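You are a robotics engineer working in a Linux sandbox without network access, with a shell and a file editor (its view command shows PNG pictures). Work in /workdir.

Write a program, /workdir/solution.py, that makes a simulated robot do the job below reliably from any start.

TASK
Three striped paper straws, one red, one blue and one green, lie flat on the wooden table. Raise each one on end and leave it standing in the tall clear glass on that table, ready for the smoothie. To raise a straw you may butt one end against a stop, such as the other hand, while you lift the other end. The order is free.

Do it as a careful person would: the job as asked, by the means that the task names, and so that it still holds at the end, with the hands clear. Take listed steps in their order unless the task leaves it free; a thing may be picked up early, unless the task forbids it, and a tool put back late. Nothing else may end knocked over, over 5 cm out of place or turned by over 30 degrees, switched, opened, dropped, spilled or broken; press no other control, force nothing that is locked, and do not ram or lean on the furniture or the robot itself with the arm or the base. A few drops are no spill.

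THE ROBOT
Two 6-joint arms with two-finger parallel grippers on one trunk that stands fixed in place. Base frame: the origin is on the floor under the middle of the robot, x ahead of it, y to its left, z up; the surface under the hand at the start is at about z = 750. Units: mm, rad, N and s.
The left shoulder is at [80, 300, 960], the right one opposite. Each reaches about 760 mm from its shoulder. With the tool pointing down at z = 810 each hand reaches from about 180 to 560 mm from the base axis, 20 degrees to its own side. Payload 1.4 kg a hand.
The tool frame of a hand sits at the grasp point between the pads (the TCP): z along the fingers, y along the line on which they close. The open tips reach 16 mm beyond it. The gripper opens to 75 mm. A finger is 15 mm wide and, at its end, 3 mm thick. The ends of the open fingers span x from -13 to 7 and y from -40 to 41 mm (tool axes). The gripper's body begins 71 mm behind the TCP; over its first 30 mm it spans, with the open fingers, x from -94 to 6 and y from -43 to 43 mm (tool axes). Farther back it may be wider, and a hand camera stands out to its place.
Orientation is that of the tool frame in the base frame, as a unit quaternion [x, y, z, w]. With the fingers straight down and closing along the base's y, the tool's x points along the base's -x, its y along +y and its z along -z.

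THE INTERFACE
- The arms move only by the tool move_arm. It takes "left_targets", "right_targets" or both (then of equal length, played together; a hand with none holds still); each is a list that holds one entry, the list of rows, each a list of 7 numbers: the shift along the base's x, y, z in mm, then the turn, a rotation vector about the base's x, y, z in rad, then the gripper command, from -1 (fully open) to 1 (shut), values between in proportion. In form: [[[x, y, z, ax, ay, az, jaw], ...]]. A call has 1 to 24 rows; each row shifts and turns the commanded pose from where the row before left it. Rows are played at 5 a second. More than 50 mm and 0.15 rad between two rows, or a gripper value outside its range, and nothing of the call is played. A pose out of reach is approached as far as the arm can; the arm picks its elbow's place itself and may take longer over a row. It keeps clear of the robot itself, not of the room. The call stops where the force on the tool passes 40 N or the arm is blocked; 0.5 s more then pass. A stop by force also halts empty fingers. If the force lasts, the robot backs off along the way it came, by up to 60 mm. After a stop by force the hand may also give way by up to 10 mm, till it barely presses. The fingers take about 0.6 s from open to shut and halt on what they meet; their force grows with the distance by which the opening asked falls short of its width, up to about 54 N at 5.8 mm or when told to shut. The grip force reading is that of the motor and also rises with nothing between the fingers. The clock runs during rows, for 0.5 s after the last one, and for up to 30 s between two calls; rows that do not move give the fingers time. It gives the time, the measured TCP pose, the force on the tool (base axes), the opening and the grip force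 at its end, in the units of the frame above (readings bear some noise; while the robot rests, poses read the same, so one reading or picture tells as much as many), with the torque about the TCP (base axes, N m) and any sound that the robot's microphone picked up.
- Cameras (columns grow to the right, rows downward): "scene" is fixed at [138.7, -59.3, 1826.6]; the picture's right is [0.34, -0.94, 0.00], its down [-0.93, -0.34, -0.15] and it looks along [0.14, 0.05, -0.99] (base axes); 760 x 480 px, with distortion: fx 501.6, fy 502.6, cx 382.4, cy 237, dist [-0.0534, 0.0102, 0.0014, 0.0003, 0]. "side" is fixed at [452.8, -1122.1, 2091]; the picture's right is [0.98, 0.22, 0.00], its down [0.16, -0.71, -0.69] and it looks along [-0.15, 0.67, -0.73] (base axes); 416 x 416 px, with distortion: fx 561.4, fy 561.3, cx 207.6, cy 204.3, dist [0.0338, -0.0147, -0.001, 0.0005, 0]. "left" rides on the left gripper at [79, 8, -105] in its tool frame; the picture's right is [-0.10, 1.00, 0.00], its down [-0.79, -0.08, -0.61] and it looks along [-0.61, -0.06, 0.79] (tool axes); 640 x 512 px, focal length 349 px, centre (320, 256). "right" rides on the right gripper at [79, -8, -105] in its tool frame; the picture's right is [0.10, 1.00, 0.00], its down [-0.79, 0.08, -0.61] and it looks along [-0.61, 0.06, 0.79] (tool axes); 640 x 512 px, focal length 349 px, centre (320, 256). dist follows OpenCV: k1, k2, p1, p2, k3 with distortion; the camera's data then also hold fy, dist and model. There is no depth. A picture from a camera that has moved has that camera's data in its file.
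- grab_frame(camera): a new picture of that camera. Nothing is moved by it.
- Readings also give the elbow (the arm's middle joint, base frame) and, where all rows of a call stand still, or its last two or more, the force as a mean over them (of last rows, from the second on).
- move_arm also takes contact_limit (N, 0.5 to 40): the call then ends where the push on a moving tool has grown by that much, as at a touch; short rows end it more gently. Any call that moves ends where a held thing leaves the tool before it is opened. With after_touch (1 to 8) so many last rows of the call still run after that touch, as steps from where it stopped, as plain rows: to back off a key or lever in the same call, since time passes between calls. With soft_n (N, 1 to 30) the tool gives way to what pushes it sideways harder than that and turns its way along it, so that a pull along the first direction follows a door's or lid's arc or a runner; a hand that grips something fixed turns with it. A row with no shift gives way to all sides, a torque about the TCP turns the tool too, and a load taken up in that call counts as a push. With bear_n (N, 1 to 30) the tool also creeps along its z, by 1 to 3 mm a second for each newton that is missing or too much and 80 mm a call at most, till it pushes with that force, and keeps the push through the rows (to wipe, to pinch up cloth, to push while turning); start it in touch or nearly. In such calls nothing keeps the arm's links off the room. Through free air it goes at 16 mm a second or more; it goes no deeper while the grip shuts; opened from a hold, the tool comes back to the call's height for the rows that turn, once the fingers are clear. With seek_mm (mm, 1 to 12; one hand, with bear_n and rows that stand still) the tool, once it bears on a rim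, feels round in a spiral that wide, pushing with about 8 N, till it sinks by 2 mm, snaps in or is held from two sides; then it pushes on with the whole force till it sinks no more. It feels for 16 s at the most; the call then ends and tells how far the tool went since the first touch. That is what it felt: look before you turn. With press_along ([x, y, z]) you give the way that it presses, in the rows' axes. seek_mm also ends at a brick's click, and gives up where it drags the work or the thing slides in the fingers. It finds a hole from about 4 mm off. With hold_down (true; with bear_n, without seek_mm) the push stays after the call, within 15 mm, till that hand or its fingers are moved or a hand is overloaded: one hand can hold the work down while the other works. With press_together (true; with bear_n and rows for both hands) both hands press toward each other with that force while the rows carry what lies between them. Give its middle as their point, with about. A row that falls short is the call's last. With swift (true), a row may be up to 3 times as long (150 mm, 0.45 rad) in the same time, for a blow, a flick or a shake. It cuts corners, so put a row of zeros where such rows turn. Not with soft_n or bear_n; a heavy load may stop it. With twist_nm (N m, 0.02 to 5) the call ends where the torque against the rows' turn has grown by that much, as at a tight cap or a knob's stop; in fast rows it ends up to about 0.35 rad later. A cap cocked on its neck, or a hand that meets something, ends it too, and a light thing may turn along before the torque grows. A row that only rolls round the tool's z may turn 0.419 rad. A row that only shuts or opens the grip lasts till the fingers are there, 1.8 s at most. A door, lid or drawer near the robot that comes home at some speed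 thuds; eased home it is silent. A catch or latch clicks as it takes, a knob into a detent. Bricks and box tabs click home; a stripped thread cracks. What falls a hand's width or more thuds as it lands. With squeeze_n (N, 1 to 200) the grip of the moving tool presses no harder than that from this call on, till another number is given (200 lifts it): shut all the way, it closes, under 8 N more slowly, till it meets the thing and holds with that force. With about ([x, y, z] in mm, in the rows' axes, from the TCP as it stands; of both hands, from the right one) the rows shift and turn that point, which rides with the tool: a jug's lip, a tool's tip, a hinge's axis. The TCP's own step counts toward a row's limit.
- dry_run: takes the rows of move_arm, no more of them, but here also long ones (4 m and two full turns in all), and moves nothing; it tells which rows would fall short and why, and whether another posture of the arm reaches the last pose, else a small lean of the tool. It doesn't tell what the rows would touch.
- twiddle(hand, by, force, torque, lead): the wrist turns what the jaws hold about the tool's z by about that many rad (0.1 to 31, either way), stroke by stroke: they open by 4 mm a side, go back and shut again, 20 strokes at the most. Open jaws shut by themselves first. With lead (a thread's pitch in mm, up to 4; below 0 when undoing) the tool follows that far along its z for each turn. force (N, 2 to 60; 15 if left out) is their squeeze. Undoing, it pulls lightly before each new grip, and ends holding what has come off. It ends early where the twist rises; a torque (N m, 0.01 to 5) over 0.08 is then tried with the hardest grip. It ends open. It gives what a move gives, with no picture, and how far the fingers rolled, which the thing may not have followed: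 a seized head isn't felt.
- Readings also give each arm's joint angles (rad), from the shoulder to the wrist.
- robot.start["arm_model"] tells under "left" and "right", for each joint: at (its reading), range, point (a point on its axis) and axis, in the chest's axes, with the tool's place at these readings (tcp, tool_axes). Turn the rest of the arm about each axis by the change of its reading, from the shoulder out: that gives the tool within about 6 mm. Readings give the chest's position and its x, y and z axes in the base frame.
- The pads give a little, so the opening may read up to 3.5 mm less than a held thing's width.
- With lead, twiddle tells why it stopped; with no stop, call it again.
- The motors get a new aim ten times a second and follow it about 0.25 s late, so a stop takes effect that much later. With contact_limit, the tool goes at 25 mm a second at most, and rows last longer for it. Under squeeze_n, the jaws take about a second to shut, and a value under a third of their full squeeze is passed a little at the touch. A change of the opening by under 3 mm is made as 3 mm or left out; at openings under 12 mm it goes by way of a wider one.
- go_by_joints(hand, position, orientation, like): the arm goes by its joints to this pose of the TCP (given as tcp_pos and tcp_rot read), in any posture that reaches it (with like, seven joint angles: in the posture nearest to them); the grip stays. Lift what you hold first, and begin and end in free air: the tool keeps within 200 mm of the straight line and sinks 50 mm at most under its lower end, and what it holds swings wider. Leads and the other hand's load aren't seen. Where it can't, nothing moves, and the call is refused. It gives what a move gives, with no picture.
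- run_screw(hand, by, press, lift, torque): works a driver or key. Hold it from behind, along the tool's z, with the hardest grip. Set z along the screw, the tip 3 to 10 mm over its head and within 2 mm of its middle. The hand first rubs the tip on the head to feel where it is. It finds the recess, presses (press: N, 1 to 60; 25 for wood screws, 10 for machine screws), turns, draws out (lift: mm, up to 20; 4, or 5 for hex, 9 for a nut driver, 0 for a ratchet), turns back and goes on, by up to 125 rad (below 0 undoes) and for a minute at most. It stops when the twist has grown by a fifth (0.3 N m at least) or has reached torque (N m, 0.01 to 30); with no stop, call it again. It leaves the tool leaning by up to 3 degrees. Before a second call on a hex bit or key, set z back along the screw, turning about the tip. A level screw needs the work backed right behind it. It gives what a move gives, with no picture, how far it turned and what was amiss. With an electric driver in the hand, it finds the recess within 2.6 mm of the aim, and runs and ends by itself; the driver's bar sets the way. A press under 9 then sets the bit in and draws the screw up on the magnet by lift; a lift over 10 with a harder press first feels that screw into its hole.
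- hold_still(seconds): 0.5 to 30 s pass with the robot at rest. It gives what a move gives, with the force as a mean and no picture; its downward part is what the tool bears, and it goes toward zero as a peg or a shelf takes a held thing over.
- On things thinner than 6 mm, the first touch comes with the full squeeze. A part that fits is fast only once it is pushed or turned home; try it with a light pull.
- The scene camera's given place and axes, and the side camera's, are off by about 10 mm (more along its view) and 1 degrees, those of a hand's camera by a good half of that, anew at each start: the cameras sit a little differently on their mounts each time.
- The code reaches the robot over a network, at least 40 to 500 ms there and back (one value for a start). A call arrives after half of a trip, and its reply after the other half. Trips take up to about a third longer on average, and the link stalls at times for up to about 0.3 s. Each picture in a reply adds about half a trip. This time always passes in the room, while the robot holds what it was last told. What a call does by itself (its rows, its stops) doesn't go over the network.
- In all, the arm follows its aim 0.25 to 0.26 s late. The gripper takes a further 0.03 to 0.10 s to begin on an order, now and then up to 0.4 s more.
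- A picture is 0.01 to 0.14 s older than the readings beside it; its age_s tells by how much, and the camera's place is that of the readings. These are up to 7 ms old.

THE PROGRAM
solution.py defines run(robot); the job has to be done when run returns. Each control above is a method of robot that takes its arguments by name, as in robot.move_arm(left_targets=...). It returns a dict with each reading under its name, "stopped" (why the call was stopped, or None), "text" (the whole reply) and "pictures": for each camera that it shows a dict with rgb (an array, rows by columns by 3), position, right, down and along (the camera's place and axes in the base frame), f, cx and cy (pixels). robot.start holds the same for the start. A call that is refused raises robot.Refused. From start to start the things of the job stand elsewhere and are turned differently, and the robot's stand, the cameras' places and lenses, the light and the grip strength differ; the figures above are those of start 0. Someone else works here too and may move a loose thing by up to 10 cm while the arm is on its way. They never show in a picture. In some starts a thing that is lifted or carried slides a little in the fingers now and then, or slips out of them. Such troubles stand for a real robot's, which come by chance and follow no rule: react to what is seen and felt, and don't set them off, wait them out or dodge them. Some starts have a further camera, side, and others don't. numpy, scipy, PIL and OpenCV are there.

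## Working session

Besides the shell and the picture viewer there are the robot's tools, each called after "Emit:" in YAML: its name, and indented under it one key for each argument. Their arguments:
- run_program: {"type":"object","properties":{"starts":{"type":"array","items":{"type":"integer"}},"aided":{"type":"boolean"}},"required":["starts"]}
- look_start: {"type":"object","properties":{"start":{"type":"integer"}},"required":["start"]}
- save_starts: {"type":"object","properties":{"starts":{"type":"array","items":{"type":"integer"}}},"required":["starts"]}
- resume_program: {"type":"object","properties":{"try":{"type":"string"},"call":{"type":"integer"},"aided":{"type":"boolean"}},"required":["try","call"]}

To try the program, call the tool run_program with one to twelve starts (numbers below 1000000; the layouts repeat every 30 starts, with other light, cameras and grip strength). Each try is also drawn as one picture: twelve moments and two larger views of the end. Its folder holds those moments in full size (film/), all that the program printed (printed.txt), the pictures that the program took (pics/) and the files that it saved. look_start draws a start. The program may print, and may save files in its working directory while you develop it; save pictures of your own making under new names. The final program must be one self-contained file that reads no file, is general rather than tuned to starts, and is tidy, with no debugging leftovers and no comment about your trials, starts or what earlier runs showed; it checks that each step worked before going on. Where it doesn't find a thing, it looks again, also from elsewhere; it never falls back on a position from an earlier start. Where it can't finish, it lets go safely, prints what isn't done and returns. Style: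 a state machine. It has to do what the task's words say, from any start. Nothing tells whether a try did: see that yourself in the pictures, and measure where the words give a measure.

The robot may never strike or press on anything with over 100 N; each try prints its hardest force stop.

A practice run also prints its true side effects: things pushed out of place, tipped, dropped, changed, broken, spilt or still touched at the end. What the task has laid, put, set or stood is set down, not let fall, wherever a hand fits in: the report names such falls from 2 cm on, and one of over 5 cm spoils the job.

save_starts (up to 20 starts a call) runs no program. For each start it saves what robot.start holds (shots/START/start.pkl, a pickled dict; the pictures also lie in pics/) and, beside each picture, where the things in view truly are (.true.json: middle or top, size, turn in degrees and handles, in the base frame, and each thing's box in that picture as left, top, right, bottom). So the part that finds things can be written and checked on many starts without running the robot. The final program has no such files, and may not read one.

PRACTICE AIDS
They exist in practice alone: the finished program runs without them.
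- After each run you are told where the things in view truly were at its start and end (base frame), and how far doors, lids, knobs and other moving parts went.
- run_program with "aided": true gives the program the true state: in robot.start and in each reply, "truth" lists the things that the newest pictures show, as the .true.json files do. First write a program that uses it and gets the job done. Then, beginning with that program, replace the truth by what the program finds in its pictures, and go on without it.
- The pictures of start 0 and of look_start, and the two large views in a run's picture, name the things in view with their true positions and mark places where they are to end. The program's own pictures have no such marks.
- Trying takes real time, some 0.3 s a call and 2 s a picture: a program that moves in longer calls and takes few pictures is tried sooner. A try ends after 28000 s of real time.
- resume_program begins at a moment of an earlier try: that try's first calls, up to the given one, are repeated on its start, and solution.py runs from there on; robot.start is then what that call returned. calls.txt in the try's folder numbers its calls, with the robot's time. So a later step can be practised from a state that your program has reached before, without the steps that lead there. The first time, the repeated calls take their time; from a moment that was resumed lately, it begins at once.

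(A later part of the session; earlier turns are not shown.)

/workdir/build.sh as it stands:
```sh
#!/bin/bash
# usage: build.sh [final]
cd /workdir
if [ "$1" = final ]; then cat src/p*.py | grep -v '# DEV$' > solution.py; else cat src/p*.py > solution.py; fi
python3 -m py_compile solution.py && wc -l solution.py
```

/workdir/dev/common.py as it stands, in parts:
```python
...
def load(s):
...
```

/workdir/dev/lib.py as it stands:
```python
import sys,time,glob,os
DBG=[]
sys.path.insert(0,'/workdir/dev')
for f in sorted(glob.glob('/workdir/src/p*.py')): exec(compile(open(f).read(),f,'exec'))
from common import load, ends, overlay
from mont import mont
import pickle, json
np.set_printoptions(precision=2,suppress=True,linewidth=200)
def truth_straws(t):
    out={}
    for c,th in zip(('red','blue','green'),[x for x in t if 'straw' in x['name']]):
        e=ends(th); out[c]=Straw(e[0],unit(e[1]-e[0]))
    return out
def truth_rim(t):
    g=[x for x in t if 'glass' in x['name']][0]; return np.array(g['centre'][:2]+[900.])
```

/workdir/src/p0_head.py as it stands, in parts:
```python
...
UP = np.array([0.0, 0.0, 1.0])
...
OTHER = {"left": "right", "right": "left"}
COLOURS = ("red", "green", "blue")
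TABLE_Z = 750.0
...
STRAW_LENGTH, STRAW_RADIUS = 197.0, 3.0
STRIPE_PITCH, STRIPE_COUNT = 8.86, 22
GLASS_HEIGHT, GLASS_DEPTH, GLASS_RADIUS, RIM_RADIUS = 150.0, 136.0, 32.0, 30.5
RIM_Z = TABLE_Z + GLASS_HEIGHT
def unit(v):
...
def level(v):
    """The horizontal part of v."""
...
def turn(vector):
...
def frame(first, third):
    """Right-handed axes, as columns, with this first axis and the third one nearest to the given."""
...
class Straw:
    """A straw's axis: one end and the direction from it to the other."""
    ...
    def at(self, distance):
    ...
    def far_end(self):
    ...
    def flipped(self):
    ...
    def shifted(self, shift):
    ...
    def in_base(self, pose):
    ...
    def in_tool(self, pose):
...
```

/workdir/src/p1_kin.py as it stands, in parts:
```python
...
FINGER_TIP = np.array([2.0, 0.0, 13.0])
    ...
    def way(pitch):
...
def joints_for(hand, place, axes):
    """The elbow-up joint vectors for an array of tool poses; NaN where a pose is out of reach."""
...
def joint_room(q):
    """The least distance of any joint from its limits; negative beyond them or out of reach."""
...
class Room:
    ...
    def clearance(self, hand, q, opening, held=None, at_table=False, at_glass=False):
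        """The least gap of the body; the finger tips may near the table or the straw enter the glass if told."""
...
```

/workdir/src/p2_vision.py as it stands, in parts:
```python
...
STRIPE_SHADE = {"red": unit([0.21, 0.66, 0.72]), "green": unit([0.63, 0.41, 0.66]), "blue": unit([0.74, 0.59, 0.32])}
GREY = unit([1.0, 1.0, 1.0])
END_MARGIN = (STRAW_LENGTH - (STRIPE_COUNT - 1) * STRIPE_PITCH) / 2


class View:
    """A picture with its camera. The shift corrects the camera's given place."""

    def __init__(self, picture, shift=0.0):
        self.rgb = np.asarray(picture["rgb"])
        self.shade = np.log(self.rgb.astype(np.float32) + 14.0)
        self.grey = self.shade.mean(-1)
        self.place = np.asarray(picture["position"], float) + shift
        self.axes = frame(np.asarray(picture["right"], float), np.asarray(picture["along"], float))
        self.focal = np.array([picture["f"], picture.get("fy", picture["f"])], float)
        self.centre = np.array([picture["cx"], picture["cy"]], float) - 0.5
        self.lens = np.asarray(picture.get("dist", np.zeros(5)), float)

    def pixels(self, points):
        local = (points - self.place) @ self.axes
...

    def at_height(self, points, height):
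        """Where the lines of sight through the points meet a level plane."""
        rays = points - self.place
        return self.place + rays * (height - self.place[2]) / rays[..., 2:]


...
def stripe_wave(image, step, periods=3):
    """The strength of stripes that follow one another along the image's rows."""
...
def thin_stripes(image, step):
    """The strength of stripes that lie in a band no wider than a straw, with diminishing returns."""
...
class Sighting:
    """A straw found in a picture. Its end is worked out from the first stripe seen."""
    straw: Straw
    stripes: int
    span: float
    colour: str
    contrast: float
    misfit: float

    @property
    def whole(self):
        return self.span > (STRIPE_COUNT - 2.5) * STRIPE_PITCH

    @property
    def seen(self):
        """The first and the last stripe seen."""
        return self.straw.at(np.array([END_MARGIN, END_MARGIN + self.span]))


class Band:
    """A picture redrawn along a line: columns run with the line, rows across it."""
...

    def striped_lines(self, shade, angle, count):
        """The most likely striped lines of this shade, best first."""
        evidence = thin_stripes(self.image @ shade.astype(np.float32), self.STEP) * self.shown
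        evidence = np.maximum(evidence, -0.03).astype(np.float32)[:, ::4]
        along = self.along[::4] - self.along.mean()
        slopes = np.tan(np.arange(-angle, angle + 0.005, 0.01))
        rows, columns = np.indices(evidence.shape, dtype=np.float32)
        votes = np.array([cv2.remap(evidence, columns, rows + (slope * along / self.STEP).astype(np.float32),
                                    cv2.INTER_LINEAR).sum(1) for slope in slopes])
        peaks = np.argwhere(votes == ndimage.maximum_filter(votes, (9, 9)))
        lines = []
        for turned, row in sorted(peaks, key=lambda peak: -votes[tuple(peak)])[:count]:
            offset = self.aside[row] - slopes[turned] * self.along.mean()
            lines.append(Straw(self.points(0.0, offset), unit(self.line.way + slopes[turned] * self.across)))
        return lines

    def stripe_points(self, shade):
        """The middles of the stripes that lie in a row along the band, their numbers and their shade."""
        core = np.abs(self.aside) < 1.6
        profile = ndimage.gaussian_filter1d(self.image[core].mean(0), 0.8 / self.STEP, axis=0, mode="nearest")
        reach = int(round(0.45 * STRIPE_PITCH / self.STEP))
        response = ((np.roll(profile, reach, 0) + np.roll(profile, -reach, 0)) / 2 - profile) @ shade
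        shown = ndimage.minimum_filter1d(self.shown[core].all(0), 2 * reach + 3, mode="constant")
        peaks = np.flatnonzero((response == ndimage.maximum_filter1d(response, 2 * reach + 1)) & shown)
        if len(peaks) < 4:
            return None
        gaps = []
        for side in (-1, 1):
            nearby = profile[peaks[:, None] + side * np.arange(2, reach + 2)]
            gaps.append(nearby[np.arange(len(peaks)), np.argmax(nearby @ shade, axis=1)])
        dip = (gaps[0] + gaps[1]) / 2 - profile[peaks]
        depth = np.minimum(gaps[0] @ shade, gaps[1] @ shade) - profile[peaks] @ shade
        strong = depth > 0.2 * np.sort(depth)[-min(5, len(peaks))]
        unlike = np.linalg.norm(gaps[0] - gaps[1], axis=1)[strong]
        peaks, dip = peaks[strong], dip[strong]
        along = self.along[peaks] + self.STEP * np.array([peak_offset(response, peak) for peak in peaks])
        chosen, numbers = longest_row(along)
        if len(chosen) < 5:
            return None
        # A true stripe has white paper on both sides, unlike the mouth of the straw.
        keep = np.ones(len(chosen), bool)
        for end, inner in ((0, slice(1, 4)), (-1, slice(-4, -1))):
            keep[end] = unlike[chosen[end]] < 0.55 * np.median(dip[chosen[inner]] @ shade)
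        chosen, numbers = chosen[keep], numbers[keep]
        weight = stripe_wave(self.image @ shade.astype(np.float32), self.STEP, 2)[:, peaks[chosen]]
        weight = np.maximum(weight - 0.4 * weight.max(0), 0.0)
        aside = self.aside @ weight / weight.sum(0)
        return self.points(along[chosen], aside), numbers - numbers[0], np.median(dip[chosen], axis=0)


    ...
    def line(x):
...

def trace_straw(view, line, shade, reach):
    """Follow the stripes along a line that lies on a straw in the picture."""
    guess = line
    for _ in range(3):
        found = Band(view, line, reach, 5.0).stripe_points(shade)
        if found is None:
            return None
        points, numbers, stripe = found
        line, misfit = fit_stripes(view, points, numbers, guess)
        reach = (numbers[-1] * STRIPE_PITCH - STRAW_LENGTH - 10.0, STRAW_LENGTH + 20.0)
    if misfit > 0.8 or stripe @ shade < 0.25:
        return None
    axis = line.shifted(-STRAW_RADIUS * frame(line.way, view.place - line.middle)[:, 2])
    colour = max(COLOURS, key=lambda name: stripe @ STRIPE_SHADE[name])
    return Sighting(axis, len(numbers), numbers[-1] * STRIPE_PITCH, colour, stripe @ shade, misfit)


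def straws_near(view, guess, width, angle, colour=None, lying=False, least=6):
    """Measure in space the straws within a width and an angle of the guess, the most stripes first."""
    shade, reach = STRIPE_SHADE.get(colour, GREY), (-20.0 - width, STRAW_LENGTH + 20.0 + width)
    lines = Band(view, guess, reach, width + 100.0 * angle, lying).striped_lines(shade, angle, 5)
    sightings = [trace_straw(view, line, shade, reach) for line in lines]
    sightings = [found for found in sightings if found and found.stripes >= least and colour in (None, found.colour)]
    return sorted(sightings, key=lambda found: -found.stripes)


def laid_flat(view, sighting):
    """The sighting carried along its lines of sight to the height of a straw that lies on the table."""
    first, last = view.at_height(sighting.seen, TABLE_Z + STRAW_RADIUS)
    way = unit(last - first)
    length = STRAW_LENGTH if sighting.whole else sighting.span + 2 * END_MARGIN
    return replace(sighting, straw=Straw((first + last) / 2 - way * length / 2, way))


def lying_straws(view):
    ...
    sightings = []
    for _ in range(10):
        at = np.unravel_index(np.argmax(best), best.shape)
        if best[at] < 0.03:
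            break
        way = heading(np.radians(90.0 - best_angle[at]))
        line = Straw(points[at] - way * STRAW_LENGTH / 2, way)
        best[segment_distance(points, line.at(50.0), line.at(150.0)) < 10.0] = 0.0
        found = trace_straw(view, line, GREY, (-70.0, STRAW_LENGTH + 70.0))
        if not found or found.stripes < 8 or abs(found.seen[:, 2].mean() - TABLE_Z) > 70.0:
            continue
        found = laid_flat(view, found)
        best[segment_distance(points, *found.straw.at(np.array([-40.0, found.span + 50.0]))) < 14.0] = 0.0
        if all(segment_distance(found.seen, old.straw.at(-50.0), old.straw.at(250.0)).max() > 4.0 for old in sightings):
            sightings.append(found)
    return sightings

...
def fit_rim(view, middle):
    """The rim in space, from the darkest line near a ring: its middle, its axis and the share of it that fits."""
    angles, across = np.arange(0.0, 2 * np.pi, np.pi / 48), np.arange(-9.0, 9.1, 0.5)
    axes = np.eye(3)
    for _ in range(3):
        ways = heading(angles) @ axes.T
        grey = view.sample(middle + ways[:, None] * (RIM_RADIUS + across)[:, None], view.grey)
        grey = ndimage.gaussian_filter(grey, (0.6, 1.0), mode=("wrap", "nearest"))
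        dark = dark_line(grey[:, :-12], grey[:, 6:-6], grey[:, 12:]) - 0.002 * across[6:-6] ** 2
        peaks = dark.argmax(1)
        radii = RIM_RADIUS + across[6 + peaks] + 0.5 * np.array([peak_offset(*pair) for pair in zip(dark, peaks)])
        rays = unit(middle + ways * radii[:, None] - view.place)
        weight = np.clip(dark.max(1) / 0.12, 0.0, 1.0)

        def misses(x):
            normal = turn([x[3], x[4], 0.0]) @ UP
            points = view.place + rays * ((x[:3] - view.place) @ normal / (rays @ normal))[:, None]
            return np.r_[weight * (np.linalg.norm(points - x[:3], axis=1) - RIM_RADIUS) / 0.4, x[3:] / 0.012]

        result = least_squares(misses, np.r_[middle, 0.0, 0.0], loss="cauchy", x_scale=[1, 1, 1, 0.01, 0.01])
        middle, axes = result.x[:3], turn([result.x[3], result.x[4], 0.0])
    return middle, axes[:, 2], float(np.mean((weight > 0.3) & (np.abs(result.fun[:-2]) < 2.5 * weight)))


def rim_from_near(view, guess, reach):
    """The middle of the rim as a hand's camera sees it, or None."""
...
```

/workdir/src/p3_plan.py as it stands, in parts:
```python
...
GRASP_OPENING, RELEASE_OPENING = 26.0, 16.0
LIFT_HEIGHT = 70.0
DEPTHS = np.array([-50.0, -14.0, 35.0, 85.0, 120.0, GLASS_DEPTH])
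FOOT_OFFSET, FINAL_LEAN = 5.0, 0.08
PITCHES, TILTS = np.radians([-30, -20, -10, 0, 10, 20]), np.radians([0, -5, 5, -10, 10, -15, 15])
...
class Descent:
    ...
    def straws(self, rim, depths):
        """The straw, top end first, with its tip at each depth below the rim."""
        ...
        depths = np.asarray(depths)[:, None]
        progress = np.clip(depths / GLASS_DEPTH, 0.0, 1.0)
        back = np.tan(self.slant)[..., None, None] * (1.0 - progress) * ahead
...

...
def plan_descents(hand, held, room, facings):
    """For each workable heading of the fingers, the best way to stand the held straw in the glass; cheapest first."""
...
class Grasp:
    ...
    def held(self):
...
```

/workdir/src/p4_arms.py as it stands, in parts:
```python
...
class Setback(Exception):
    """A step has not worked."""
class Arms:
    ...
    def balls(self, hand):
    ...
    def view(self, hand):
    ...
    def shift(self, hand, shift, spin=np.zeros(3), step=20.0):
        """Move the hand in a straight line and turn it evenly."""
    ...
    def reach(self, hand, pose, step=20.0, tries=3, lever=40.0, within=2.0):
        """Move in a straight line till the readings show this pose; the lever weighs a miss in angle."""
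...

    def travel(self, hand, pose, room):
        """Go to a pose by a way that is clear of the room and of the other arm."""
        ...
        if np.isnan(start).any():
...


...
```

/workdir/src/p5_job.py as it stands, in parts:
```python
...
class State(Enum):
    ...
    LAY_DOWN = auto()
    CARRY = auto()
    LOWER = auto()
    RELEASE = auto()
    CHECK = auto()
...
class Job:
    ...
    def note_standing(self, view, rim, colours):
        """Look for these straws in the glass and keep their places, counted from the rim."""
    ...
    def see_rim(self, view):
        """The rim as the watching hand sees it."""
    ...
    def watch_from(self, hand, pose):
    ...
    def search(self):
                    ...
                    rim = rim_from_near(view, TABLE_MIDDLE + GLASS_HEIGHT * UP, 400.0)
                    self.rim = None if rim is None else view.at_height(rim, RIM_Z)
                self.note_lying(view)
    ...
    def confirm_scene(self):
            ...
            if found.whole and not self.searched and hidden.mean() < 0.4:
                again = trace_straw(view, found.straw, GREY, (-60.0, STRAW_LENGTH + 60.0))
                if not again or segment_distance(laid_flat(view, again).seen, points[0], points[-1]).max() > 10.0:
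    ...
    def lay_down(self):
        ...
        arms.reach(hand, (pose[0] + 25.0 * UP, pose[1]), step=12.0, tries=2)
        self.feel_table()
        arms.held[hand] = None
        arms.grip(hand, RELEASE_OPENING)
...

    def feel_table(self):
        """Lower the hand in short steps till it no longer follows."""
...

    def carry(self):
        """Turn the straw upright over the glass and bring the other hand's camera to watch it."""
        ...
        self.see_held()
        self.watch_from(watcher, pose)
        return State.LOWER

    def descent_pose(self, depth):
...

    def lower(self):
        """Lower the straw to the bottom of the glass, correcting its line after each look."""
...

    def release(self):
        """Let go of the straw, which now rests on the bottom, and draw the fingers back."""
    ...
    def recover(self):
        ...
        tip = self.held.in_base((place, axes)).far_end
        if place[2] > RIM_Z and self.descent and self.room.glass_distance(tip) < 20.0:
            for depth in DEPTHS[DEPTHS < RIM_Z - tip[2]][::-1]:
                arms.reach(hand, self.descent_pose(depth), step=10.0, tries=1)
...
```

View /workdir/v/a.png

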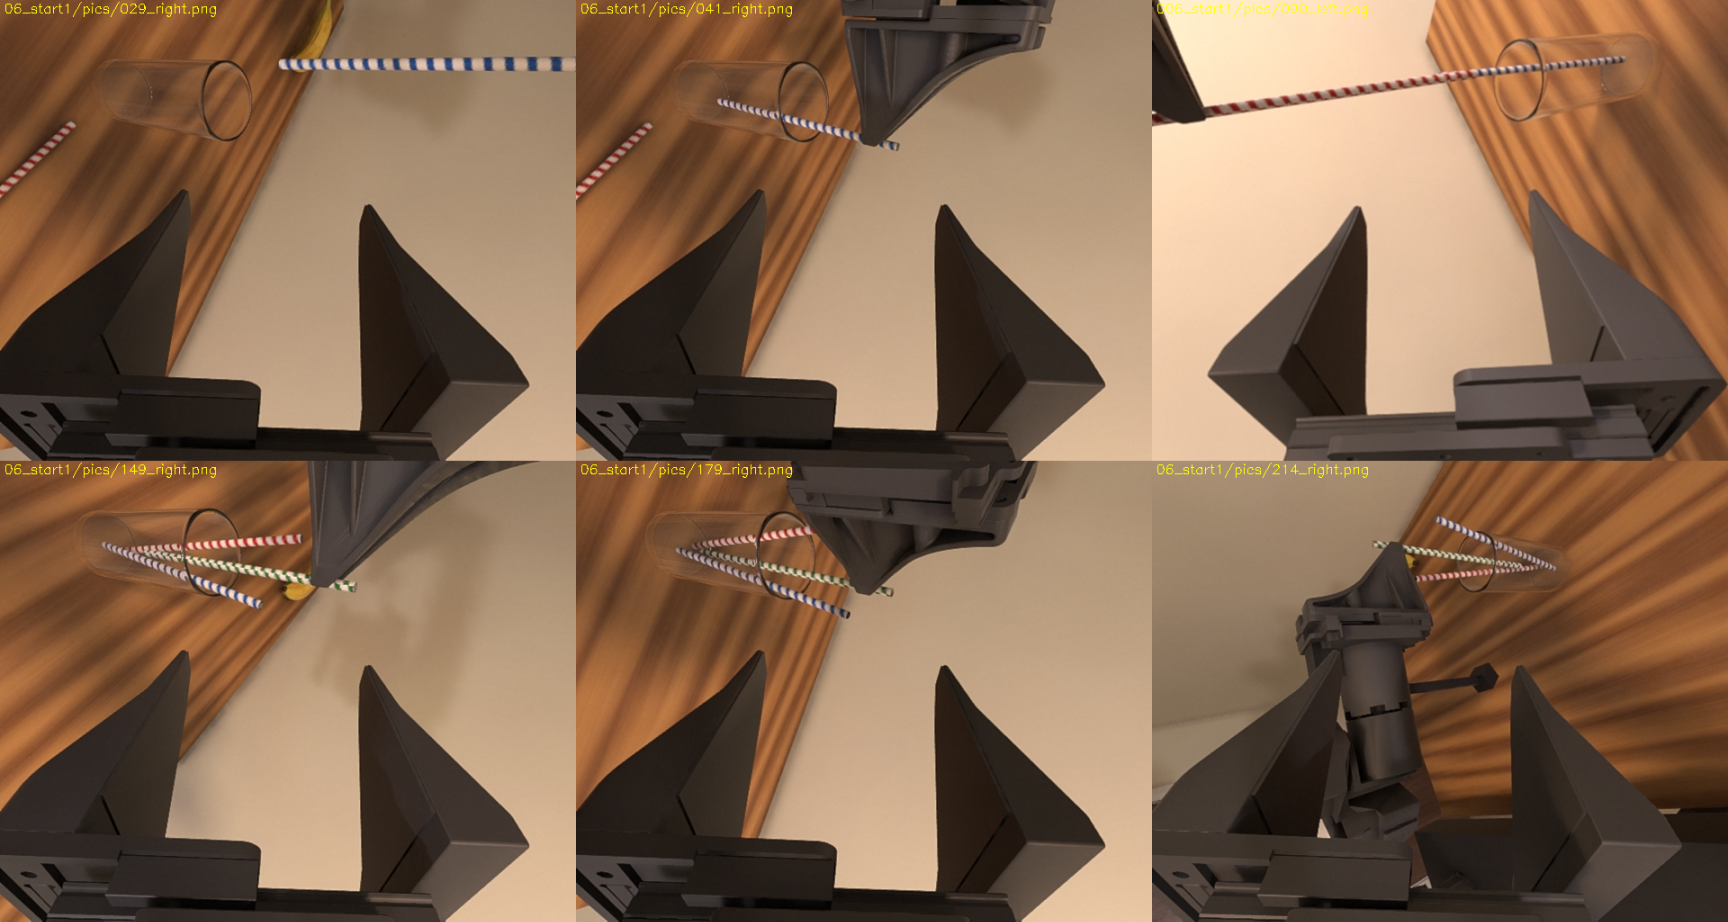

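```bash
cd /workdir && cat >> dev/lib.py <<'EOF'
def pic(path):
    d=json.load(open(path.replace('.png','.json'))); d['rgb']=cv2.imread(path)[...,::-1].copy(); return d
EOF
cat > dev/t14.py <<'EOF'
from lib import *
P='runs/006_start1/pics/'
cases=[('029_right','blue',-50),('034_right','blue',-14),('037_right','blue',35),('039_right','blue',85),('041_right','blue',120),('090_left','red',-50),('095_left','red',-14),('100_left','red',85),
('140_right','green',-50),('143_right','green',-14),('146_right','green',35),('149_right','green',85),('166_right','green',-50),('179_right','green',120),('204_right','green',-50),('214_right','green',85)]
orig=Band.stripe_points
import inspect
for name,col,depth in cases:
    v=View(pic(P+name+'.png'))
    rim=rim_from_near(v,np.array([486,-31,900.]),60.)
    g=Straw(rim-depth*UP+np.array([-20,10,0.])*(depth==-50),UP)
    shade=STRIPE_SHADE[col]; reach=(-20-30,STRAW_LENGTH+50)
    lines=Band(v,g,reach,30+20).striped_lines(shade,0.2,5)
    b=Band(v,lines[0],reach,5.0)
    core=np.abs(b.aside)<1.6
    profile=ndimage.gaussian_filter1d(b.image[core].mean(0),0.8/b.STEP,axis=0,mode='nearest')
    r=int(round(0.45*STRIPE_PITCH/b.STEP))
    resp=((np.roll(profile,r,0)+np.roll(profile,-r,0))/2-profile)
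    rs=resp@shade
    pk=np.flatnonzero((rs==ndimage.maximum_filter1d(rs,2*r+1))&(rs>0.08))
    s=''
    for p in pk:
        c=max(COLOURS,key=lambda n:resp[p]@STRIPE_SHADE[n])
        s+=f' {b.along[p]:.0f}{c[0]}{np.degrees(np.arccos(unit(resp[p])@shade)):.0f}/{rs[p]*10:.0f}'
    print(name,col,depth,s)
    print('     ',[(f.stripes,round(f.misfit,2),np.round(f.straw.end-rim).tolist()) for f in straws_near(v,g,30 if depth==-50 else 14,0.2 if depth==-50 else 0.1,col,least=8)])
EOF
python3 dev/t14.py
```

```text
029_right blue -50  -50r32/5 -38g16/6 -27g23/2 -8r25/1 0g27/8 9b5/14 18b5/13 28b6/14 37b6/15 46b6/15 56b7/15 65b7/15 74b8/15 83b6/16 93b8/15 102b8/15 111b8/15 121b8/15 130b8/16 140b9/15 149b8/15 159b8/15 168b7/1
      [(17, np.float64(0.1), [-31.0, 12.0, 60.0])]
034_right blue -14  -50r35/5 -43b4/4 -24g16/2 10r28/10 20b1/14 29b2/14 38b1/15 47b1/14 56b2/14 64b3/14 73b3/15 82b4/14 91b4/13 100b5/14 109b5/15 118b5/15 127b5/15 135b6/15 144b7/15 153b6/15 162b8/15 171b8/15 181b5/13 198b5/7 207b10/13 215r36/1
      [(18, np.float64(0.11), [5.0, -4.0, 29.0])]
037_right blue 35  -50r26/6 -2b16/2 6g18/7 18b0/14 27b1/14 36b1/14 45b1/15 54b1/13 63b1/13 72b2/14 81b1/14 90b2/14 98b3/13 107b2/14 116b3/15 125b4/13 134b3/14 143b4/14 152b4/15 161b6/15 170b5/15 179b7/12 197b13/7 206b9/14
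      [(18, np.float64(0.13), [5.0, -5.0, -21.0])]
039_right blue 85  -46r36/4 11r30/6 20b8/13 29b7/15 39b6/14 48b1/16 57b8/16 66b2/13 75b2/14 84b1/14 93b1/13 102b1/13 110b0/14 119b2/14 128b1/14 137b2/13 146b1/14 155b2/14 164b2/14 173b5/13 182b7/11 199b16/6 207b12/10
      [(18, np.float64(0.22), [7.0, -1.0, -72.0])]
041_right blue 120  -46r30/5 5r28/6 14b10/14 23b9/14 33b9/14 41b9/14 50b10/13 59b7/12 68b9/13 77b8/12 86b4/9 94b10/9 105b3/14 114b1/14 123b0/13 132b0/13 141b1/14 150b1/14 159b1/14 168b2/13 177b4/9 195b11/7 204b9/10 210r46/3
      [(10, np.float64(0.15), [14.0, 0.0, -123.0])]
090_left red -50  -47b30/11 -38b36/7 -30b36/8 -21b36/9 -13b36/9 -5b37/8 3b36/9 12r0/12 21r1/11 30r0/12 39r0/12 47r1/12 56r0/13 65r1/14 74r1/14 82r1/13 90r1/14 99r1/15 107r2/15 116r1/15 124r2/14 132r2/14 140r1/14 149r2/14 156r2/14 165r8/10 171g24/4 182b31/2 189r15/5
      [(24, np.float64(0.46), [-16.0, -1.0, -2.0])]
095_left red -14  -45g20/5 -31g19/1 3g20/2 10g20/3 25g19/3 39r2/12 48r1/12 57r1/12 66r1/12 75r1/12 84r0/12 93r1/13 102r1/13 111r1/13 120r0/14 129r1/15 138r1/15 147r1/14 156r1/14 165r1/15 174r2/15 183r3/14 192r1/15 200r5/12 208g23/5 219g23/5 227r6/11 240r10/2
      [(19, np.float64(0.12), [2.0, 2.0, 50.0]), (19, np.float64(0.12), [2.0, 2.0, 50.0])]
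100_left red 85  -48r14/6 18r31/1 26r8/8 35r6/8 45r6/7 54r13/9 64r3/11 73r3/11 83r2/11 92r3/11 101r2/11 110r2/11 119r1/11 128r2/12 138r2/12 147r1/11 156r1/12 165r0/12 174r1/13 183r1/12 192r2/12 200g24/5 212g23/5 219r3/13 226g37/2
      [(19, np.float64(0.26), [1.0, 6.0, -57.0])]
140_right green -50  -49r20/7 -32g12/7 7g5/9 17g1/14 26g1/15 35g2/14 43g2/15 52g2/15 61g3/15 70g3/15 78g3/16 87g3/16 96g4/15 105g4/16 114g4/16 123g4/16 132g4/16 141g4/16 150g5/16 159g4/15
      [(16, np.float64(0.29), [-20.0, 13.0, 61.0]), (16, np.float64(0.18), [-20.0, 14.0, 61.0])]
143_right green -14  -46g14/6 -1b19/1 8g5/8 18g2/13 27g0/14 36g1/13 45g0/12 54g1/14 63g1/13 73g2/15 82g1/14 91g1/14 100g1/14 109g2/15 118g2/15 127g2/14 136g2/14 145g4/14 154g3/14 164g3/14 172g4/14 182g2/10 192g12/5 200g6/11 209g4/9
      [(18, np.float64(0.45), [1.0, -3.0, 30.0]), (18, np.float64(0.55), [1.0, -1.0, 29.0])]
146_right green 35  -48r19/6 2b21/5 16g4/11 25g3/12 35g3/12 44g2/11 53g2/13 62g2/12 71g1/14 80g1/12 89g0/13 98g0/13 107g0/13 116g2/14 125g1/14 134g1/15 143g1/15 152g2/15 161g2/15 171g2/14 179g3/11 191g12/6 198g3/13 207g7/11
      [(20, np.float64(0.33), [3.0, -5.0, -19.0])]
149_right green 85  -49b19/5 -40b16/10 -30b17/5 -20r23/11 -11r24/12 -1r24/13 8r24/13 17r24/13 26r25/14 35r26/13 44r33/7 52r16/11 63r27/14 72r29/14 80r29/14 89r29/14 97r29/14 106r29/14 114r29/14 122r30/14 131r30/14 139r29/14 147r30/13 155r37/10 162r15/7 169b51/1 177b15/1 194g11/2 204g13/2 217b15/5 246r21/2
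      [(24, np.float64(0.69), [4.0, -0.0, -136.0])]
166_right green -50  -46r18/8 -28g14/3 0g14/2 8r22/5 17g2/14 26g2/16 35g3/16 44g2/15 53g3/16 62g3/16 71g4/16 80g3/17 88g4/16 97g4/17 106g4/17 115g4/17 124g5/16 133g5/16 141g5/16 150g5/16 160g6/8
      [(16, np.float64(0.13), [-25.0, 20.0, 62.0]), (16, np.float64(0.18), [-26.0, 20.0, 62.0])]
179_right green 120  -46r16/5 -29r19/4 -18b16/10 -10b18/8 -0b17/10 9b18/10 18b18/10 28b19/10 37b18/12 47b19/11 56b19/10 65b19/11 74b20/11 83b19/11 95g12/17 102b28/10 111b22/14 120b23/12 129b24/13 138b24/13 147b23/14 156b25/12 165b24/12 174b22/13 180g13/14
      [(13, np.float64(0.27), [16.0, 0.0, -57.0])]
204_right green -50  -45r25/7 -36r25/9 -28r25/10 -19r26/10 -10r26/13 -2r26/12 6r26/12 15r26/12 23r32/8 31g12/9 45g12/2 69g13/9 78g2/2 86g2/3 95g1/5 103g2/7 111g2/9 120g1/10 128g1/11 137g1/12 145g1/12 153g0/10 162g1/8 170g1/6 180g12/5 194g12/5 202g1/8 210r15/2
      [(18, np.float64(0.4), [-19.0, 18.0, 65.0]), (18, np.float64(0.2), [-18.0, 19.0, 64.0]), (18, np.float64(0.32), [-19.0, 17.0, 66.0])]
214_right green 85  -50b18/10 -41g14/11 -31g15/11 -21g15/10 -12b15/11 -2b16/12 7b15/11 16b15/11 26b17/13 35b15/10 45b16/11 54b21/7 63g12/16 74b18/12 83b19/12 92b20/12 101b20/12 110b20/12 119b21/13 128b21/13 137b25/10 145g13/7 161r14/5 246r26/2
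      [(12, np.float64(0.45), [7.0, 5.0, -29.0])]
```

```bash
cd /workdir && python3 - <<'EOF'
import re
p='src/p2_vision.py'; s=open(p).read()
s=s.replace('''GREY = unit([1.0, 1.0, 1.0])
END_MARGIN = (STRAW_LENGTH - (STRIPE_COUNT - 1) * STRIPE_PITCH) / 2
''','''END_MARGIN = (STRAW_LENGTH - (STRIPE_COUNT - 1) * STRIPE_PITCH) / 2


def shade_of(colour):
    """The shade of a colour's stripes; grey if the colour is not known."""
    return STRIPE_SHADE.get(colour, unit([1.0, 1.0, 1.0])).astype(np.float32)


def colour_of(shade):
    return max(COLOURS, key=lambda colour: shade @ STRIPE_SHADE[colour])


def of_colour(shades, colour):
    """Which of these stripes have the colour and are like the others that have it."""
    own = np.array([colour_of(shade) == colour for shade in shades])
    return own & (unit(shades) @ unit(np.median(shades[own], axis=0)) > np.cos(0.16)) if own.any() else own
''')
s=s.replace('''    def at_height(self, points, height):
        """Where the lines of sight through the points meet a level plane."""
        rays = points - self.place
        return self.place + rays * (height - self.place[2]) / rays[..., 2:]
''','''    def on_plane(self, points, origin, normal):
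        """Where the lines of sight through the points meet a plane."""
        rays = points - self.place
        return self.place + rays * ((origin - self.place) @ normal / (rays @ normal))[..., None]
''')
s=s.replace('''    def striped_lines(self, shade, angle, count):
        """The most likely striped lines of this shade, best first."""
        evidence = thin_stripes(self.image @ shade.astype(np.float32), self.STEP) * self.shown''','''    def striped_lines(self, colour, angle, count):
        """The most likely striped lines, best first."""
        evidence = thin_stripes(self.image @ shade_of(colour), self.STEP) * self.shown''')
s=s.replace('''    def stripe_points(self, shade):
        """The middles of the stripes that lie in a row along the band, their numbers and their shade."""
        core = np.abs(self.aside) < 1.6
''','''    def stripe_points(self, colour):
        """The middles of the stripes that lie in a row along the band, their numbers and their shade."""
        shade, core = shade_of(colour), np.abs(self.aside) < 1.6
''')
s=s.replace('''        strong = depth > 0.2 * np.sort(depth)[-min(5, len(peaks))]
''','''        strong = depth > max(0.2 * np.sort(depth)[-min(5, len(peaks))], 0.01)
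        if colour and strong.any():
            strong[strong] = of_colour(dip[strong], colour)
''')
s=s.replace("weight = stripe_wave(self.image @ shade.astype(np.float32), self.STEP, 2)","weight = stripe_wave(self.image @ shade, self.STEP, 2)")
s=s.replace('''def trace_straw(view, line, shade, reach):''','''def trace_straw(view, line, colour, reach):''')
s=s.replace("stripe_points(shade)\n","stripe_points(colour)\n")
s=s.replace('''    if misfit > 0.8 or stripe @ shade < 0.25:
        return None
    axis = line.shifted(-STRAW_RADIUS * frame(line.way, view.place - line.middle)[:, 2])
    colour = max(COLOURS, key=lambda name: stripe @ STRIPE_SHADE[name])
    return Sighting(axis, len(numbers), numbers[-1] * STRIPE_PITCH, colour, stripe @ shade, misfit)
''','''    if misfit > 0.8 or stripe @ shade_of(colour) < 0.25:
        return None
    axis = line.shifted(-STRAW_RADIUS * frame(line.way, view.place - line.middle)[:, 2])
    found = Sighting(axis, len(numbers), numbers[-1] * STRIPE_PITCH, colour_of(stripe))
    found.contrast, found.misfit = stripe @ shade_of(colour), misfit  # DEV
    return found
''')
s=s.replace('''    colour: str
    contrast: float
    misfit: float
''','''    colour: str
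    contrast: float = 0.0  # DEV
    misfit: float = 0.0  # DEV
''')
s=s.replace('''    shade, reach = STRIPE_SHADE.get(colour, GREY), (-20.0 - width, STRAW_LENGTH + 20.0 + width)
    lines = Band(view, guess, reach, width + 100.0 * angle, lying).striped_lines(shade, angle, 5)
    sightings = [trace_straw(view, line, shade, reach) for line in lines]
    sightings = [found for found in sightings if found and found.stripes >= least and colour in (None, found.colour)]
    return sorted(sightings, key=lambda found: -found.stripes)
''','''    reach = (-20.0 - width, STRAW_LENGTH + 20.0 + width)
    lines = Band(view, guess, reach, width + 100.0 * angle, lying).striped_lines(colour, angle, 6)
    sightings = [trace_straw(view, line, colour, reach) for line in lines]
    return sorted((found for found in sightings if found and found.stripes >= least), key=lambda found: -found.stripes)
''')
s=s.replace("view.at_height(sighting.seen, TABLE_Z + STRAW_RADIUS)","view.on_plane(sighting.seen, (TABLE_Z + STRAW_RADIUS) * UP, UP)")
s=s.replace("trace_straw(view, line, GREY,","trace_straw(view, line, None,")
s=s.replace('''        rays = unit(middle + ways * radii[:, None] - view.place)
''','''        darkest = middle + ways * radii[:, None]
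''')
s=s.replace('''            normal = turn([x[3], x[4], 0.0]) @ UP
            points = view.place + rays * ((x[:3] - view.place) @ normal / (rays @ normal))[:, None]
''','''            points = view.on_plane(darkest, x[:3], turn([x[3], x[4], 0.0]) @ UP)
''')
open(p,'w').write(s)
p='src/p5_job.py'; s=open(p).read()
s=s.replace("view.at_height(rim, RIM_Z)","view.on_plane(rim, RIM_Z * UP, UP)").replace("found.straw, GREY,","found.straw, None,")
open(p,'w').write(s)
EOF
grep -n "GREY\|at_height" src/*.py
cat > dev/t14.py <<'EOF'
from lib import *
P='runs/006_start1/pics/'
cases=[('029_right','blue',-50),('034_right','blue',-14),('037_right','blue',35),('039_right','blue',85),('041_right','blue',120),('046_right','blue',120),('090_left','red',-50),('092_left','red',-50),('095_left','red',-14),('098_left','red',35),('100_left','red',85),('102_left','red',120),
('140_right','green',-50),('143_right','green',-14),('146_right','green',35),('149_right','green',85),('166_right','green',-50),('170_right','green',-14),('174_right','green',35),('177_right','green',85),('179_right','green',120),('204_right','green',-50),('207_right','green',-14),('212_right','green',35),('214_right','green',85),('223_right','green',120)]
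for name,col,depth in cases:
    v=View(pic(P+name+'.png'))
    rim=rim_from_near(v,np.array([486,-31,900.]),60.)
    g=Straw(rim-depth*UP+np.array([-20,10,0.])*(depth==-50),UP)
    print(name,col,depth,[(f.stripes,float(round(f.misfit,2)),np.round(f.straw.end-rim).tolist(),np.round(np.degrees(f.straw.way[:2]),1).tolist()) for f in straws_near(v,g,45 if depth==-50 else 14,0.25 if depth==-50 else 0.1,col,least=8)])
for name in ('059_right','112_left','140_right','166_right','204_right','233_right'):
    v=View(pic(P+name+'.png'))
    rim=rim_from_near(v,np.array([486,-31,900.]),60.)
    g=Straw(rim+61*UP,-UP)
    for col in COLOURS:
        print(name,col,[(f.stripes,np.round(f.straw.end-rim).tolist(),np.round(f.straw.far_end-rim).tolist()) for f in straws_near(v,g,30,0.42,col,least=7)])
EOF
python3 dev/t14.py
```

```text
029_right blue -50 [(17, 0.1, [-31.0, 12.0, 60.0], [-2.8, 0.4])]
034_right blue -14 [(18, 0.11, [5.0, -4.0, 29.0], [-0.1, -0.1])]
037_right blue 35 [(18, 0.13, [5.0, -5.0, -21.0], [0.9, -0.6])]
039_right blue 85 [(18, 0.22, [7.0, -1.0, -72.0], [3.4, -1.1])]
041_right blue 120 [(10, 0.15, [14.0, 0.0, -123.0], [4.8, -1.8])]
046_right blue 120 [(17, 0.29, [-8.0, -11.0, -104.0], [0.6, -4.3])]
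090_left red -50 [(19, 0.12, [-14.0, -0.0, 51.0], [4.7, -0.5])]
092_left red -50 [(16, 0.12, [-11.0, -5.0, 92.0], [1.9, -1.8])]
095_left red -14 [(19, 0.12, [2.0, 2.0, 50.0], [0.6, -0.9]), (19, 0.12, [2.0, 2.0, 50.0], [0.6, -0.9])]
098_left red 35 [(19, 0.12, [2.0, 4.0, -4.0], [1.0, 0.7]), (19, 0.12, [2.0, 4.0, -4.0], [1.0, 0.7])]
100_left red 85 [(18, 0.26, [1.0, 6.0, -57.0], [3.1, 1.1])]
102_left red 120 [(17, 0.19, [2.0, 7.0, -94.0], [2.8, 2.6])]
140_right green -50 [(16, 0.29, [-20.0, 13.0, 61.0], [-3.3, 0.1]), (16, 0.18, [-20.0, 14.0, 61.0], [-3.0, -0.0])]
143_right green -14 [(18, 0.45, [1.0, -3.0, 30.0], [0.2, 0.3])]
146_right green 35 [(18, 0.3, [3.0, -5.0, -20.0], [0.3, -0.4])]
149_right green 85 [(18, 0.46, [2.0, -5.0, -77.0], [1.1, -1.0]), (13, 0.47, [1.0, -10.0, -18.0], [-0.2, -3.0])]
166_right green -50 [(16, 0.15, [-25.0, 20.0, 62.0], [0.6, 1.4])]
170_right green -14 [(18, 0.09, [4.0, -3.0, 20.0], [0.0, -0.4])]
174_right green 35 [(18, 0.14, [8.0, -2.0, -27.0], [0.9, -0.3])]
177_right green 85 [(17, 0.18, [6.0, 1.0, -81.0], [4.3, -0.7])]
179_right green 120 [(11, 0.3, [14.0, -1.0, -54.0], [4.4, -0.7])]
204_right green -50 [(18, 0.34, [-17.0, 20.0, 65.0], [-3.0, -2.2]), (18, 0.2, [-18.0, 19.0, 64.0], [-3.5, -2.9]), (18, 0.32, [-19.0, 17.0, 66.0], [-3.4, -2.7]), (18, 0.23, [-15.0, 23.0, 64.0], [-2.6, -1.8])]
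207_right green -14 [(18, 0.16, [12.0, 7.0, 18.0], [0.5, 2.4]), (18, 0.15, [12.0, 7.0, 18.0], [0.7, 2.3])]
212_right green 35 [(18, 0.15, [6.0, -0.0, -31.0], [1.4, 1.0])]
214_right green 85 [(12, 0.45, [7.0, 5.0, -29.0], [3.0, 0.3])]
223_right green 120 [(19, 0.45, [5.0, 1.0, -99.0], [4.2, 1.5])]
059_right red []
059_right green []
059_right blue [(21, [18.0, -28.0, 59.0], [1.0, -5.0, -136.0]), (21, [18.0, -28.0, 59.0], [1.0, -5.0, -136.0])]
112_left red [(22, [6.0, 30.0, 57.0], [1.0, 7.0, -138.0]), (22, [7.0, 30.0, 57.0], [2.0, 7.0, -138.0]), (22, [6.0, 30.0, 57.0], [1.0, 7.0, -138.0])]
112_left green []
112_left blue [(21, [24.0, -35.0, 54.0], [-10.0, -6.0, -138.0])]
140_right red [(20, [2.0, 40.0, 56.0], [12.0, 9.0, -138.0])]
140_right green [(16, [-28.0, 14.0, 205.0], [-17.0, 13.0, 8.0])]
140_right blue [(15, [9.0, -28.0, 22.0], [-5.0, -2.0, -173.0])]
166_right red [(20, [4.0, 37.0, 57.0], [13.0, 7.0, -138.0]), (20, [4.0, 37.0, 57.0], [13.0, 7.0, -138.0]), (20, [4.0, 37.0, 57.0], [13.0, 7.0, -138.0])]
166_right green [(16, [-24.0, 23.0, 206.0], [-26.0, 19.0, 9.0]), (16, [-24.0, 23.0, 206.0], [-26.0, 18.0, 9.0])]
166_right blue [(21, [19.0, -29.0, 58.0], [1.0, -5.0, -137.0])]
204_right red [(21, [5.0, 41.0, 54.0], [13.0, 12.0, -141.0])]
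204_right green [(20, [-23.0, 20.0, 261.0], [-18.0, 18.0, 64.0])]
204_right blue [(15, [36.0, -14.0, 49.0], [-0.0, -3.0, -145.0])]
233_right red [(21, [6.0, 42.0, 53.0], [14.0, 12.0, -142.0]), (21, [5.0, 41.0, 53.0], [14.0, 12.0, -141.0])]
233_right green [(21, [39.0, 2.0, 53.0], [6.0, -3.0, -141.0])]
233_right blue [(15, [33.0, -15.0, 52.0], [1.0, -6.0, -142.0])]
```

```bash
cd /workdir && python3 - <<'EOF'
p='src/p5_job.py'; s=open(p).read()
a=s.index('    def lower(self):'); b=s.index('    def release(self):')
new='''    def align(self):
        """Bring the straw's tip over its place in the mouth of the glass, correcting after each look."""
        arms, hand = self.arms, self.hand
        self.see_upright(45.0, 0.25)
        room = replace(self.room, other_arm=arms.balls(OTHER[hand]))
        descents = plan_descents(hand, self.held, room, self.descent.facing + np.radians([-10, 0, 10]))
        if not descents:
            raise Setback("the straw cannot go in from here")
        self.descent = descents[0]
        d = self.descent; print(f"   descent {np.degrees([d.facing, d.sector, d.slant])} cost {d.cost:.1f}")  # DEV
        if np.linalg.norm(level(self.descent_pose(DEPTHS[0])[0] - arms.pose(hand)[0])) > 25.0:
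            arms.travel(hand, self.descent_pose(DEPTHS[0]), self.room)
            self.see_upright(25.0, 0.15)
        for _ in range(4):
            self.step_to(DEPTHS[1])
            self.see_upright(18.0, 0.12)
            if self.miss(DEPTHS[1]) < 6.0:
                return State.LOWER
        raise Setback("the straw does not come to its line")

    def lower(self):
        """Lower the straw along its line till it is felt to stand on the bottom."""
        for depth in DEPTHS[2:-2]:
            self.step_to(depth)
            self.see_inside()
            if self.miss(depth) > 5.0:
                self.step_to(depth)
        self.step_to(DEPTHS[-2], tries=1)
        spare = self.hand_room(self.arms.pose(self.hand)) - 3.0
        self.arms.feel_down(self.hand, np.clip(spare, GLASS_DEPTH - DEPTHS[-2], GLASS_DEPTH - DEPTHS[-2] + 24.0))
        print(f"   tip depth {self.rim[2] - self.held.in_base(self.arms.pose(self.hand)).far_end[2]:.1f} spare {spare:.1f}")  # DEV
        return State.RELEASE

    def hand_room(self, pose):
        q = joints_for(self.hand, *pose)
        gap = replace(self.room, standing=()).clearance(self.hand, q, RELEASE_OPENING, self.held, at_glass=True)
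        return gap if joint_room(q) > 0.02 else 0.0

    def step_to(self, depth, tries=3):
        if self.hand_room(self.descent_pose(depth)) < 2.0:
            raise Setback("the hand has no room to lower the straw")
        self.arms.reach(self.hand, self.descent_pose(depth), step=10.0, tries=tries, lever=160.0, within=2.5)

    def miss(self, depth):
        """How far the straw's tip, or its part at the rim, is aside from where it should be."""
        along = np.array([STRAW_LENGTH, STRAW_LENGTH - max(depth, 0.0)])
        wanted = self.held.in_base(self.descent_pose(depth)).at(along)
        print(f"      miss {depth} {(self.held.in_base(self.arms.pose(self.hand)).at(along) - wanted).ravel()}")  # DEV
        return np.linalg.norm(level(self.held.in_base(self.arms.pose(self.hand)).at(along) - wanted), axis=1).max()

    def upright(self):
        """The held straw as the readings place it: tip first and counted from the rim."""
        return self.held.in_base(self.arms.pose(self.hand)).flipped().shifted(-self.rim)

    def see_upright(self, width, angle):
        """Measure the straw above the glass. A miss in height is first put down to the arm's readings."""
        view, first_look = self.arms.view(OTHER[self.hand]), self.rim_seen is None
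        rim, expected = self.see_rim(view), self.upright()
        sightings = straws_near(view, expected.shifted(rim), width, angle, self.colour, least=8)
        if first_look:
            self.note_standing(view, rim, list(self.standing))
            sightings = sightings or straws_near(view, expected.shifted(self.rim), width, angle, self.colour, least=8)
        if not sightings:
            self.shunned.append(view.place)
            raise Setback("the held straw is not in view")
        straw = sightings[0].straw.shifted(-rim)
        rise = min(straw.end[2] - expected.end[2], 25.0 if first_look else 5.0)
        print(f"   upright n{sightings[0].stripes} m{sightings[0].misfit:.2f} rise {straw.end[2] - expected.end[2]:.1f} seen rim {rim}")  # DEV
        tip = straw.at((expected.end[2] + rise - straw.end[2]) / straw.way[2])
        if first_look:
            self.adopt(Straw(tip, straw.way), self.rim[2] - np.clip(rise, -16.0, 16.0))
        else:
            self.adopt(Straw(tip, unit(straw.way + expected.way)), self.rim[2])

    def see_inside(self):
        """Measure the straw in the glass, only across the view: its distance does not show well there."""
        view, guess = self.arms.view(OTHER[self.hand]), self.upright().shifted(self.rim_seen)
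        for found in straws_near(view, guess, 16.0, 0.12, self.colour, least=8)[:1]:
            first, last = view.on_plane(found.seen, guess.end, frame(guess.way, view.place - guess.middle)[:, 2])
            way = unit(last - first)
            print(f"   inside n{found.stripes} m{found.misfit:.2f} first {(first - guess.end) @ way:.1f} depth off {(found.seen - [first, last]).mean(0)}")  # DEV
            self.adopt(Straw(first + way * ((guess.end - first) @ way) - self.rim_seen, way), self.rim[2])

    def adopt(self, straw, rim_height):
        """Put the held straw and the rim where the readings must have them for the straw to stand as seen."""
        pose = self.arms.pose(self.hand)
        pinch = self.held.in_base(pose).at((FINGER_TIP - self.held.end) @ self.held.way)
        tip = pinch + straw.way * (rim_height + straw.end[2] - pinch[2]) / straw.way[2]
        before = self.rim  # DEV
        self.rim = tip - straw.end
        self.arms.held[self.hand] = Straw(tip, straw.way).flipped().in_tool(pose)
        print(f"      tip {straw.end} lean {np.degrees(straw.way[:2])} rim {self.rim} d{self.rim - before} over {(FINGER_TIP - self.held.end) @ self.held.way:.1f} way {np.degrees(self.held.way[1:])}")  # DEV

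'''
s=s[:a]+new+s[b:]
s=s.replace('''        self.watch_from(watcher, pose)
        return State.LOWER''','''        self.watch_from(watcher, pose)
        return State.ALIGN''')
s=s.replace('''    CARRY = auto()
''','''    CARRY = auto()
    ALIGN = auto()
''')
a=s.index('    def feel_table(self):'); b=s.index('    def carry(self):')
s=s[:a]+s[b:]
s=s.replace("        self.feel_table()\n","        arms.feel_down(hand, 56.0)\n")
s=s.replace("DEPTHS[DEPTHS < RIM_Z - tip[2]]","DEPTHS[DEPTHS < self.rim[2] - tip[2]]").replace("if place[2] > RIM_Z and self.descent","if place[2] > self.rim[2] and self.descent")
open(p,'w').write(s)
p='src/p4_arms.py'; s=open(p).read()
s=s.replace('''    def travel(self, hand, pose, room):''','''    def feel_down(self, hand, most):
        """Lower the hand in short steps till it no longer follows, then ease the push."""
        heights = [self.pose(hand)[0][2]]
        for _ in range(int(most / 4.0)):
            self.shift(hand, -4.0 * UP)
            heights.append(self.pose(hand)[0][2])
            if len(heights) > 3 and heights[-3] - heights[-1] < 2.0:
                self.shift(hand, 6.0 * UP)
                break
        print(f"   felt {np.diff(heights)} F {self.reading[hand + '_ft_force']}")  # DEV

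    def travel(self, hand, pose, room):''')
open(p,'w').write(s)
p='src/p3_plan.py'; s=open(p).read()
s=s.replace("DEPTHS = np.array([-50.0, -14.0, 35.0, 85.0, 120.0, GLASS_DEPTH])","DEPTHS = np.array([-50.0, -16.0, 35.0, 80.0, 116.0, GLASS_DEPTH])")
s=s.replace("FOOT_OFFSET, FINAL_LEAN = 5.0, 0.08","FOOT_OFFSET, FINAL_LEAN = 5.0, 0.065")
s=s.replace("progress = np.clip(depths / GLASS_DEPTH, 0.0, 1.0)","progress = np.clip(depths / DEPTHS[-2], 0.0, 1.0)")
open(p,'w').write(s)
EOF
./build.sh && python3 dev/t7.py 2>&1 | tail -5
```

```text
1590 solution.py
35 0.7/2.2s rim [-18. -12.] 0.120 | g!b n14/14 c1.25 [-1. -8.] | r n22/22 c1.04 [ 3. -5.] | g n22/22 c0.94 [ 2. -7.] 
36 0.4/1.9s rim [10.  8.] 0.119 | g!b n22/22 c0.75 [ 2. -0.] | r n22/22 c0.70 [1. 1.] | g n22/22 c0.63 [2. 2.] 
37 0.4/2.0s rim [-24.   8.] 0.120 | r n22/22 c0.99 [-1.  1.] | g!b n19/19 c0.98 [  9. -25.] | g n22/22 c0.95 [-1.  1.] 
38 0.5/2.7s rim [ 0. -2.] 0.109 | g!b n22/22 c0.76 [ 3. -2.] | r n22/22 c0.69 [-1. -2.] | g n21/21 c0.67 [-0.  2.] 
39 0.4/2.4s rim [-6.  0.] 0.114 | g!b n22/22 c0.60 [2. 4.] | r n22/22 c0.51 [-6.  1.] | g n22/22 c0.54 [-3.  6.] 
```

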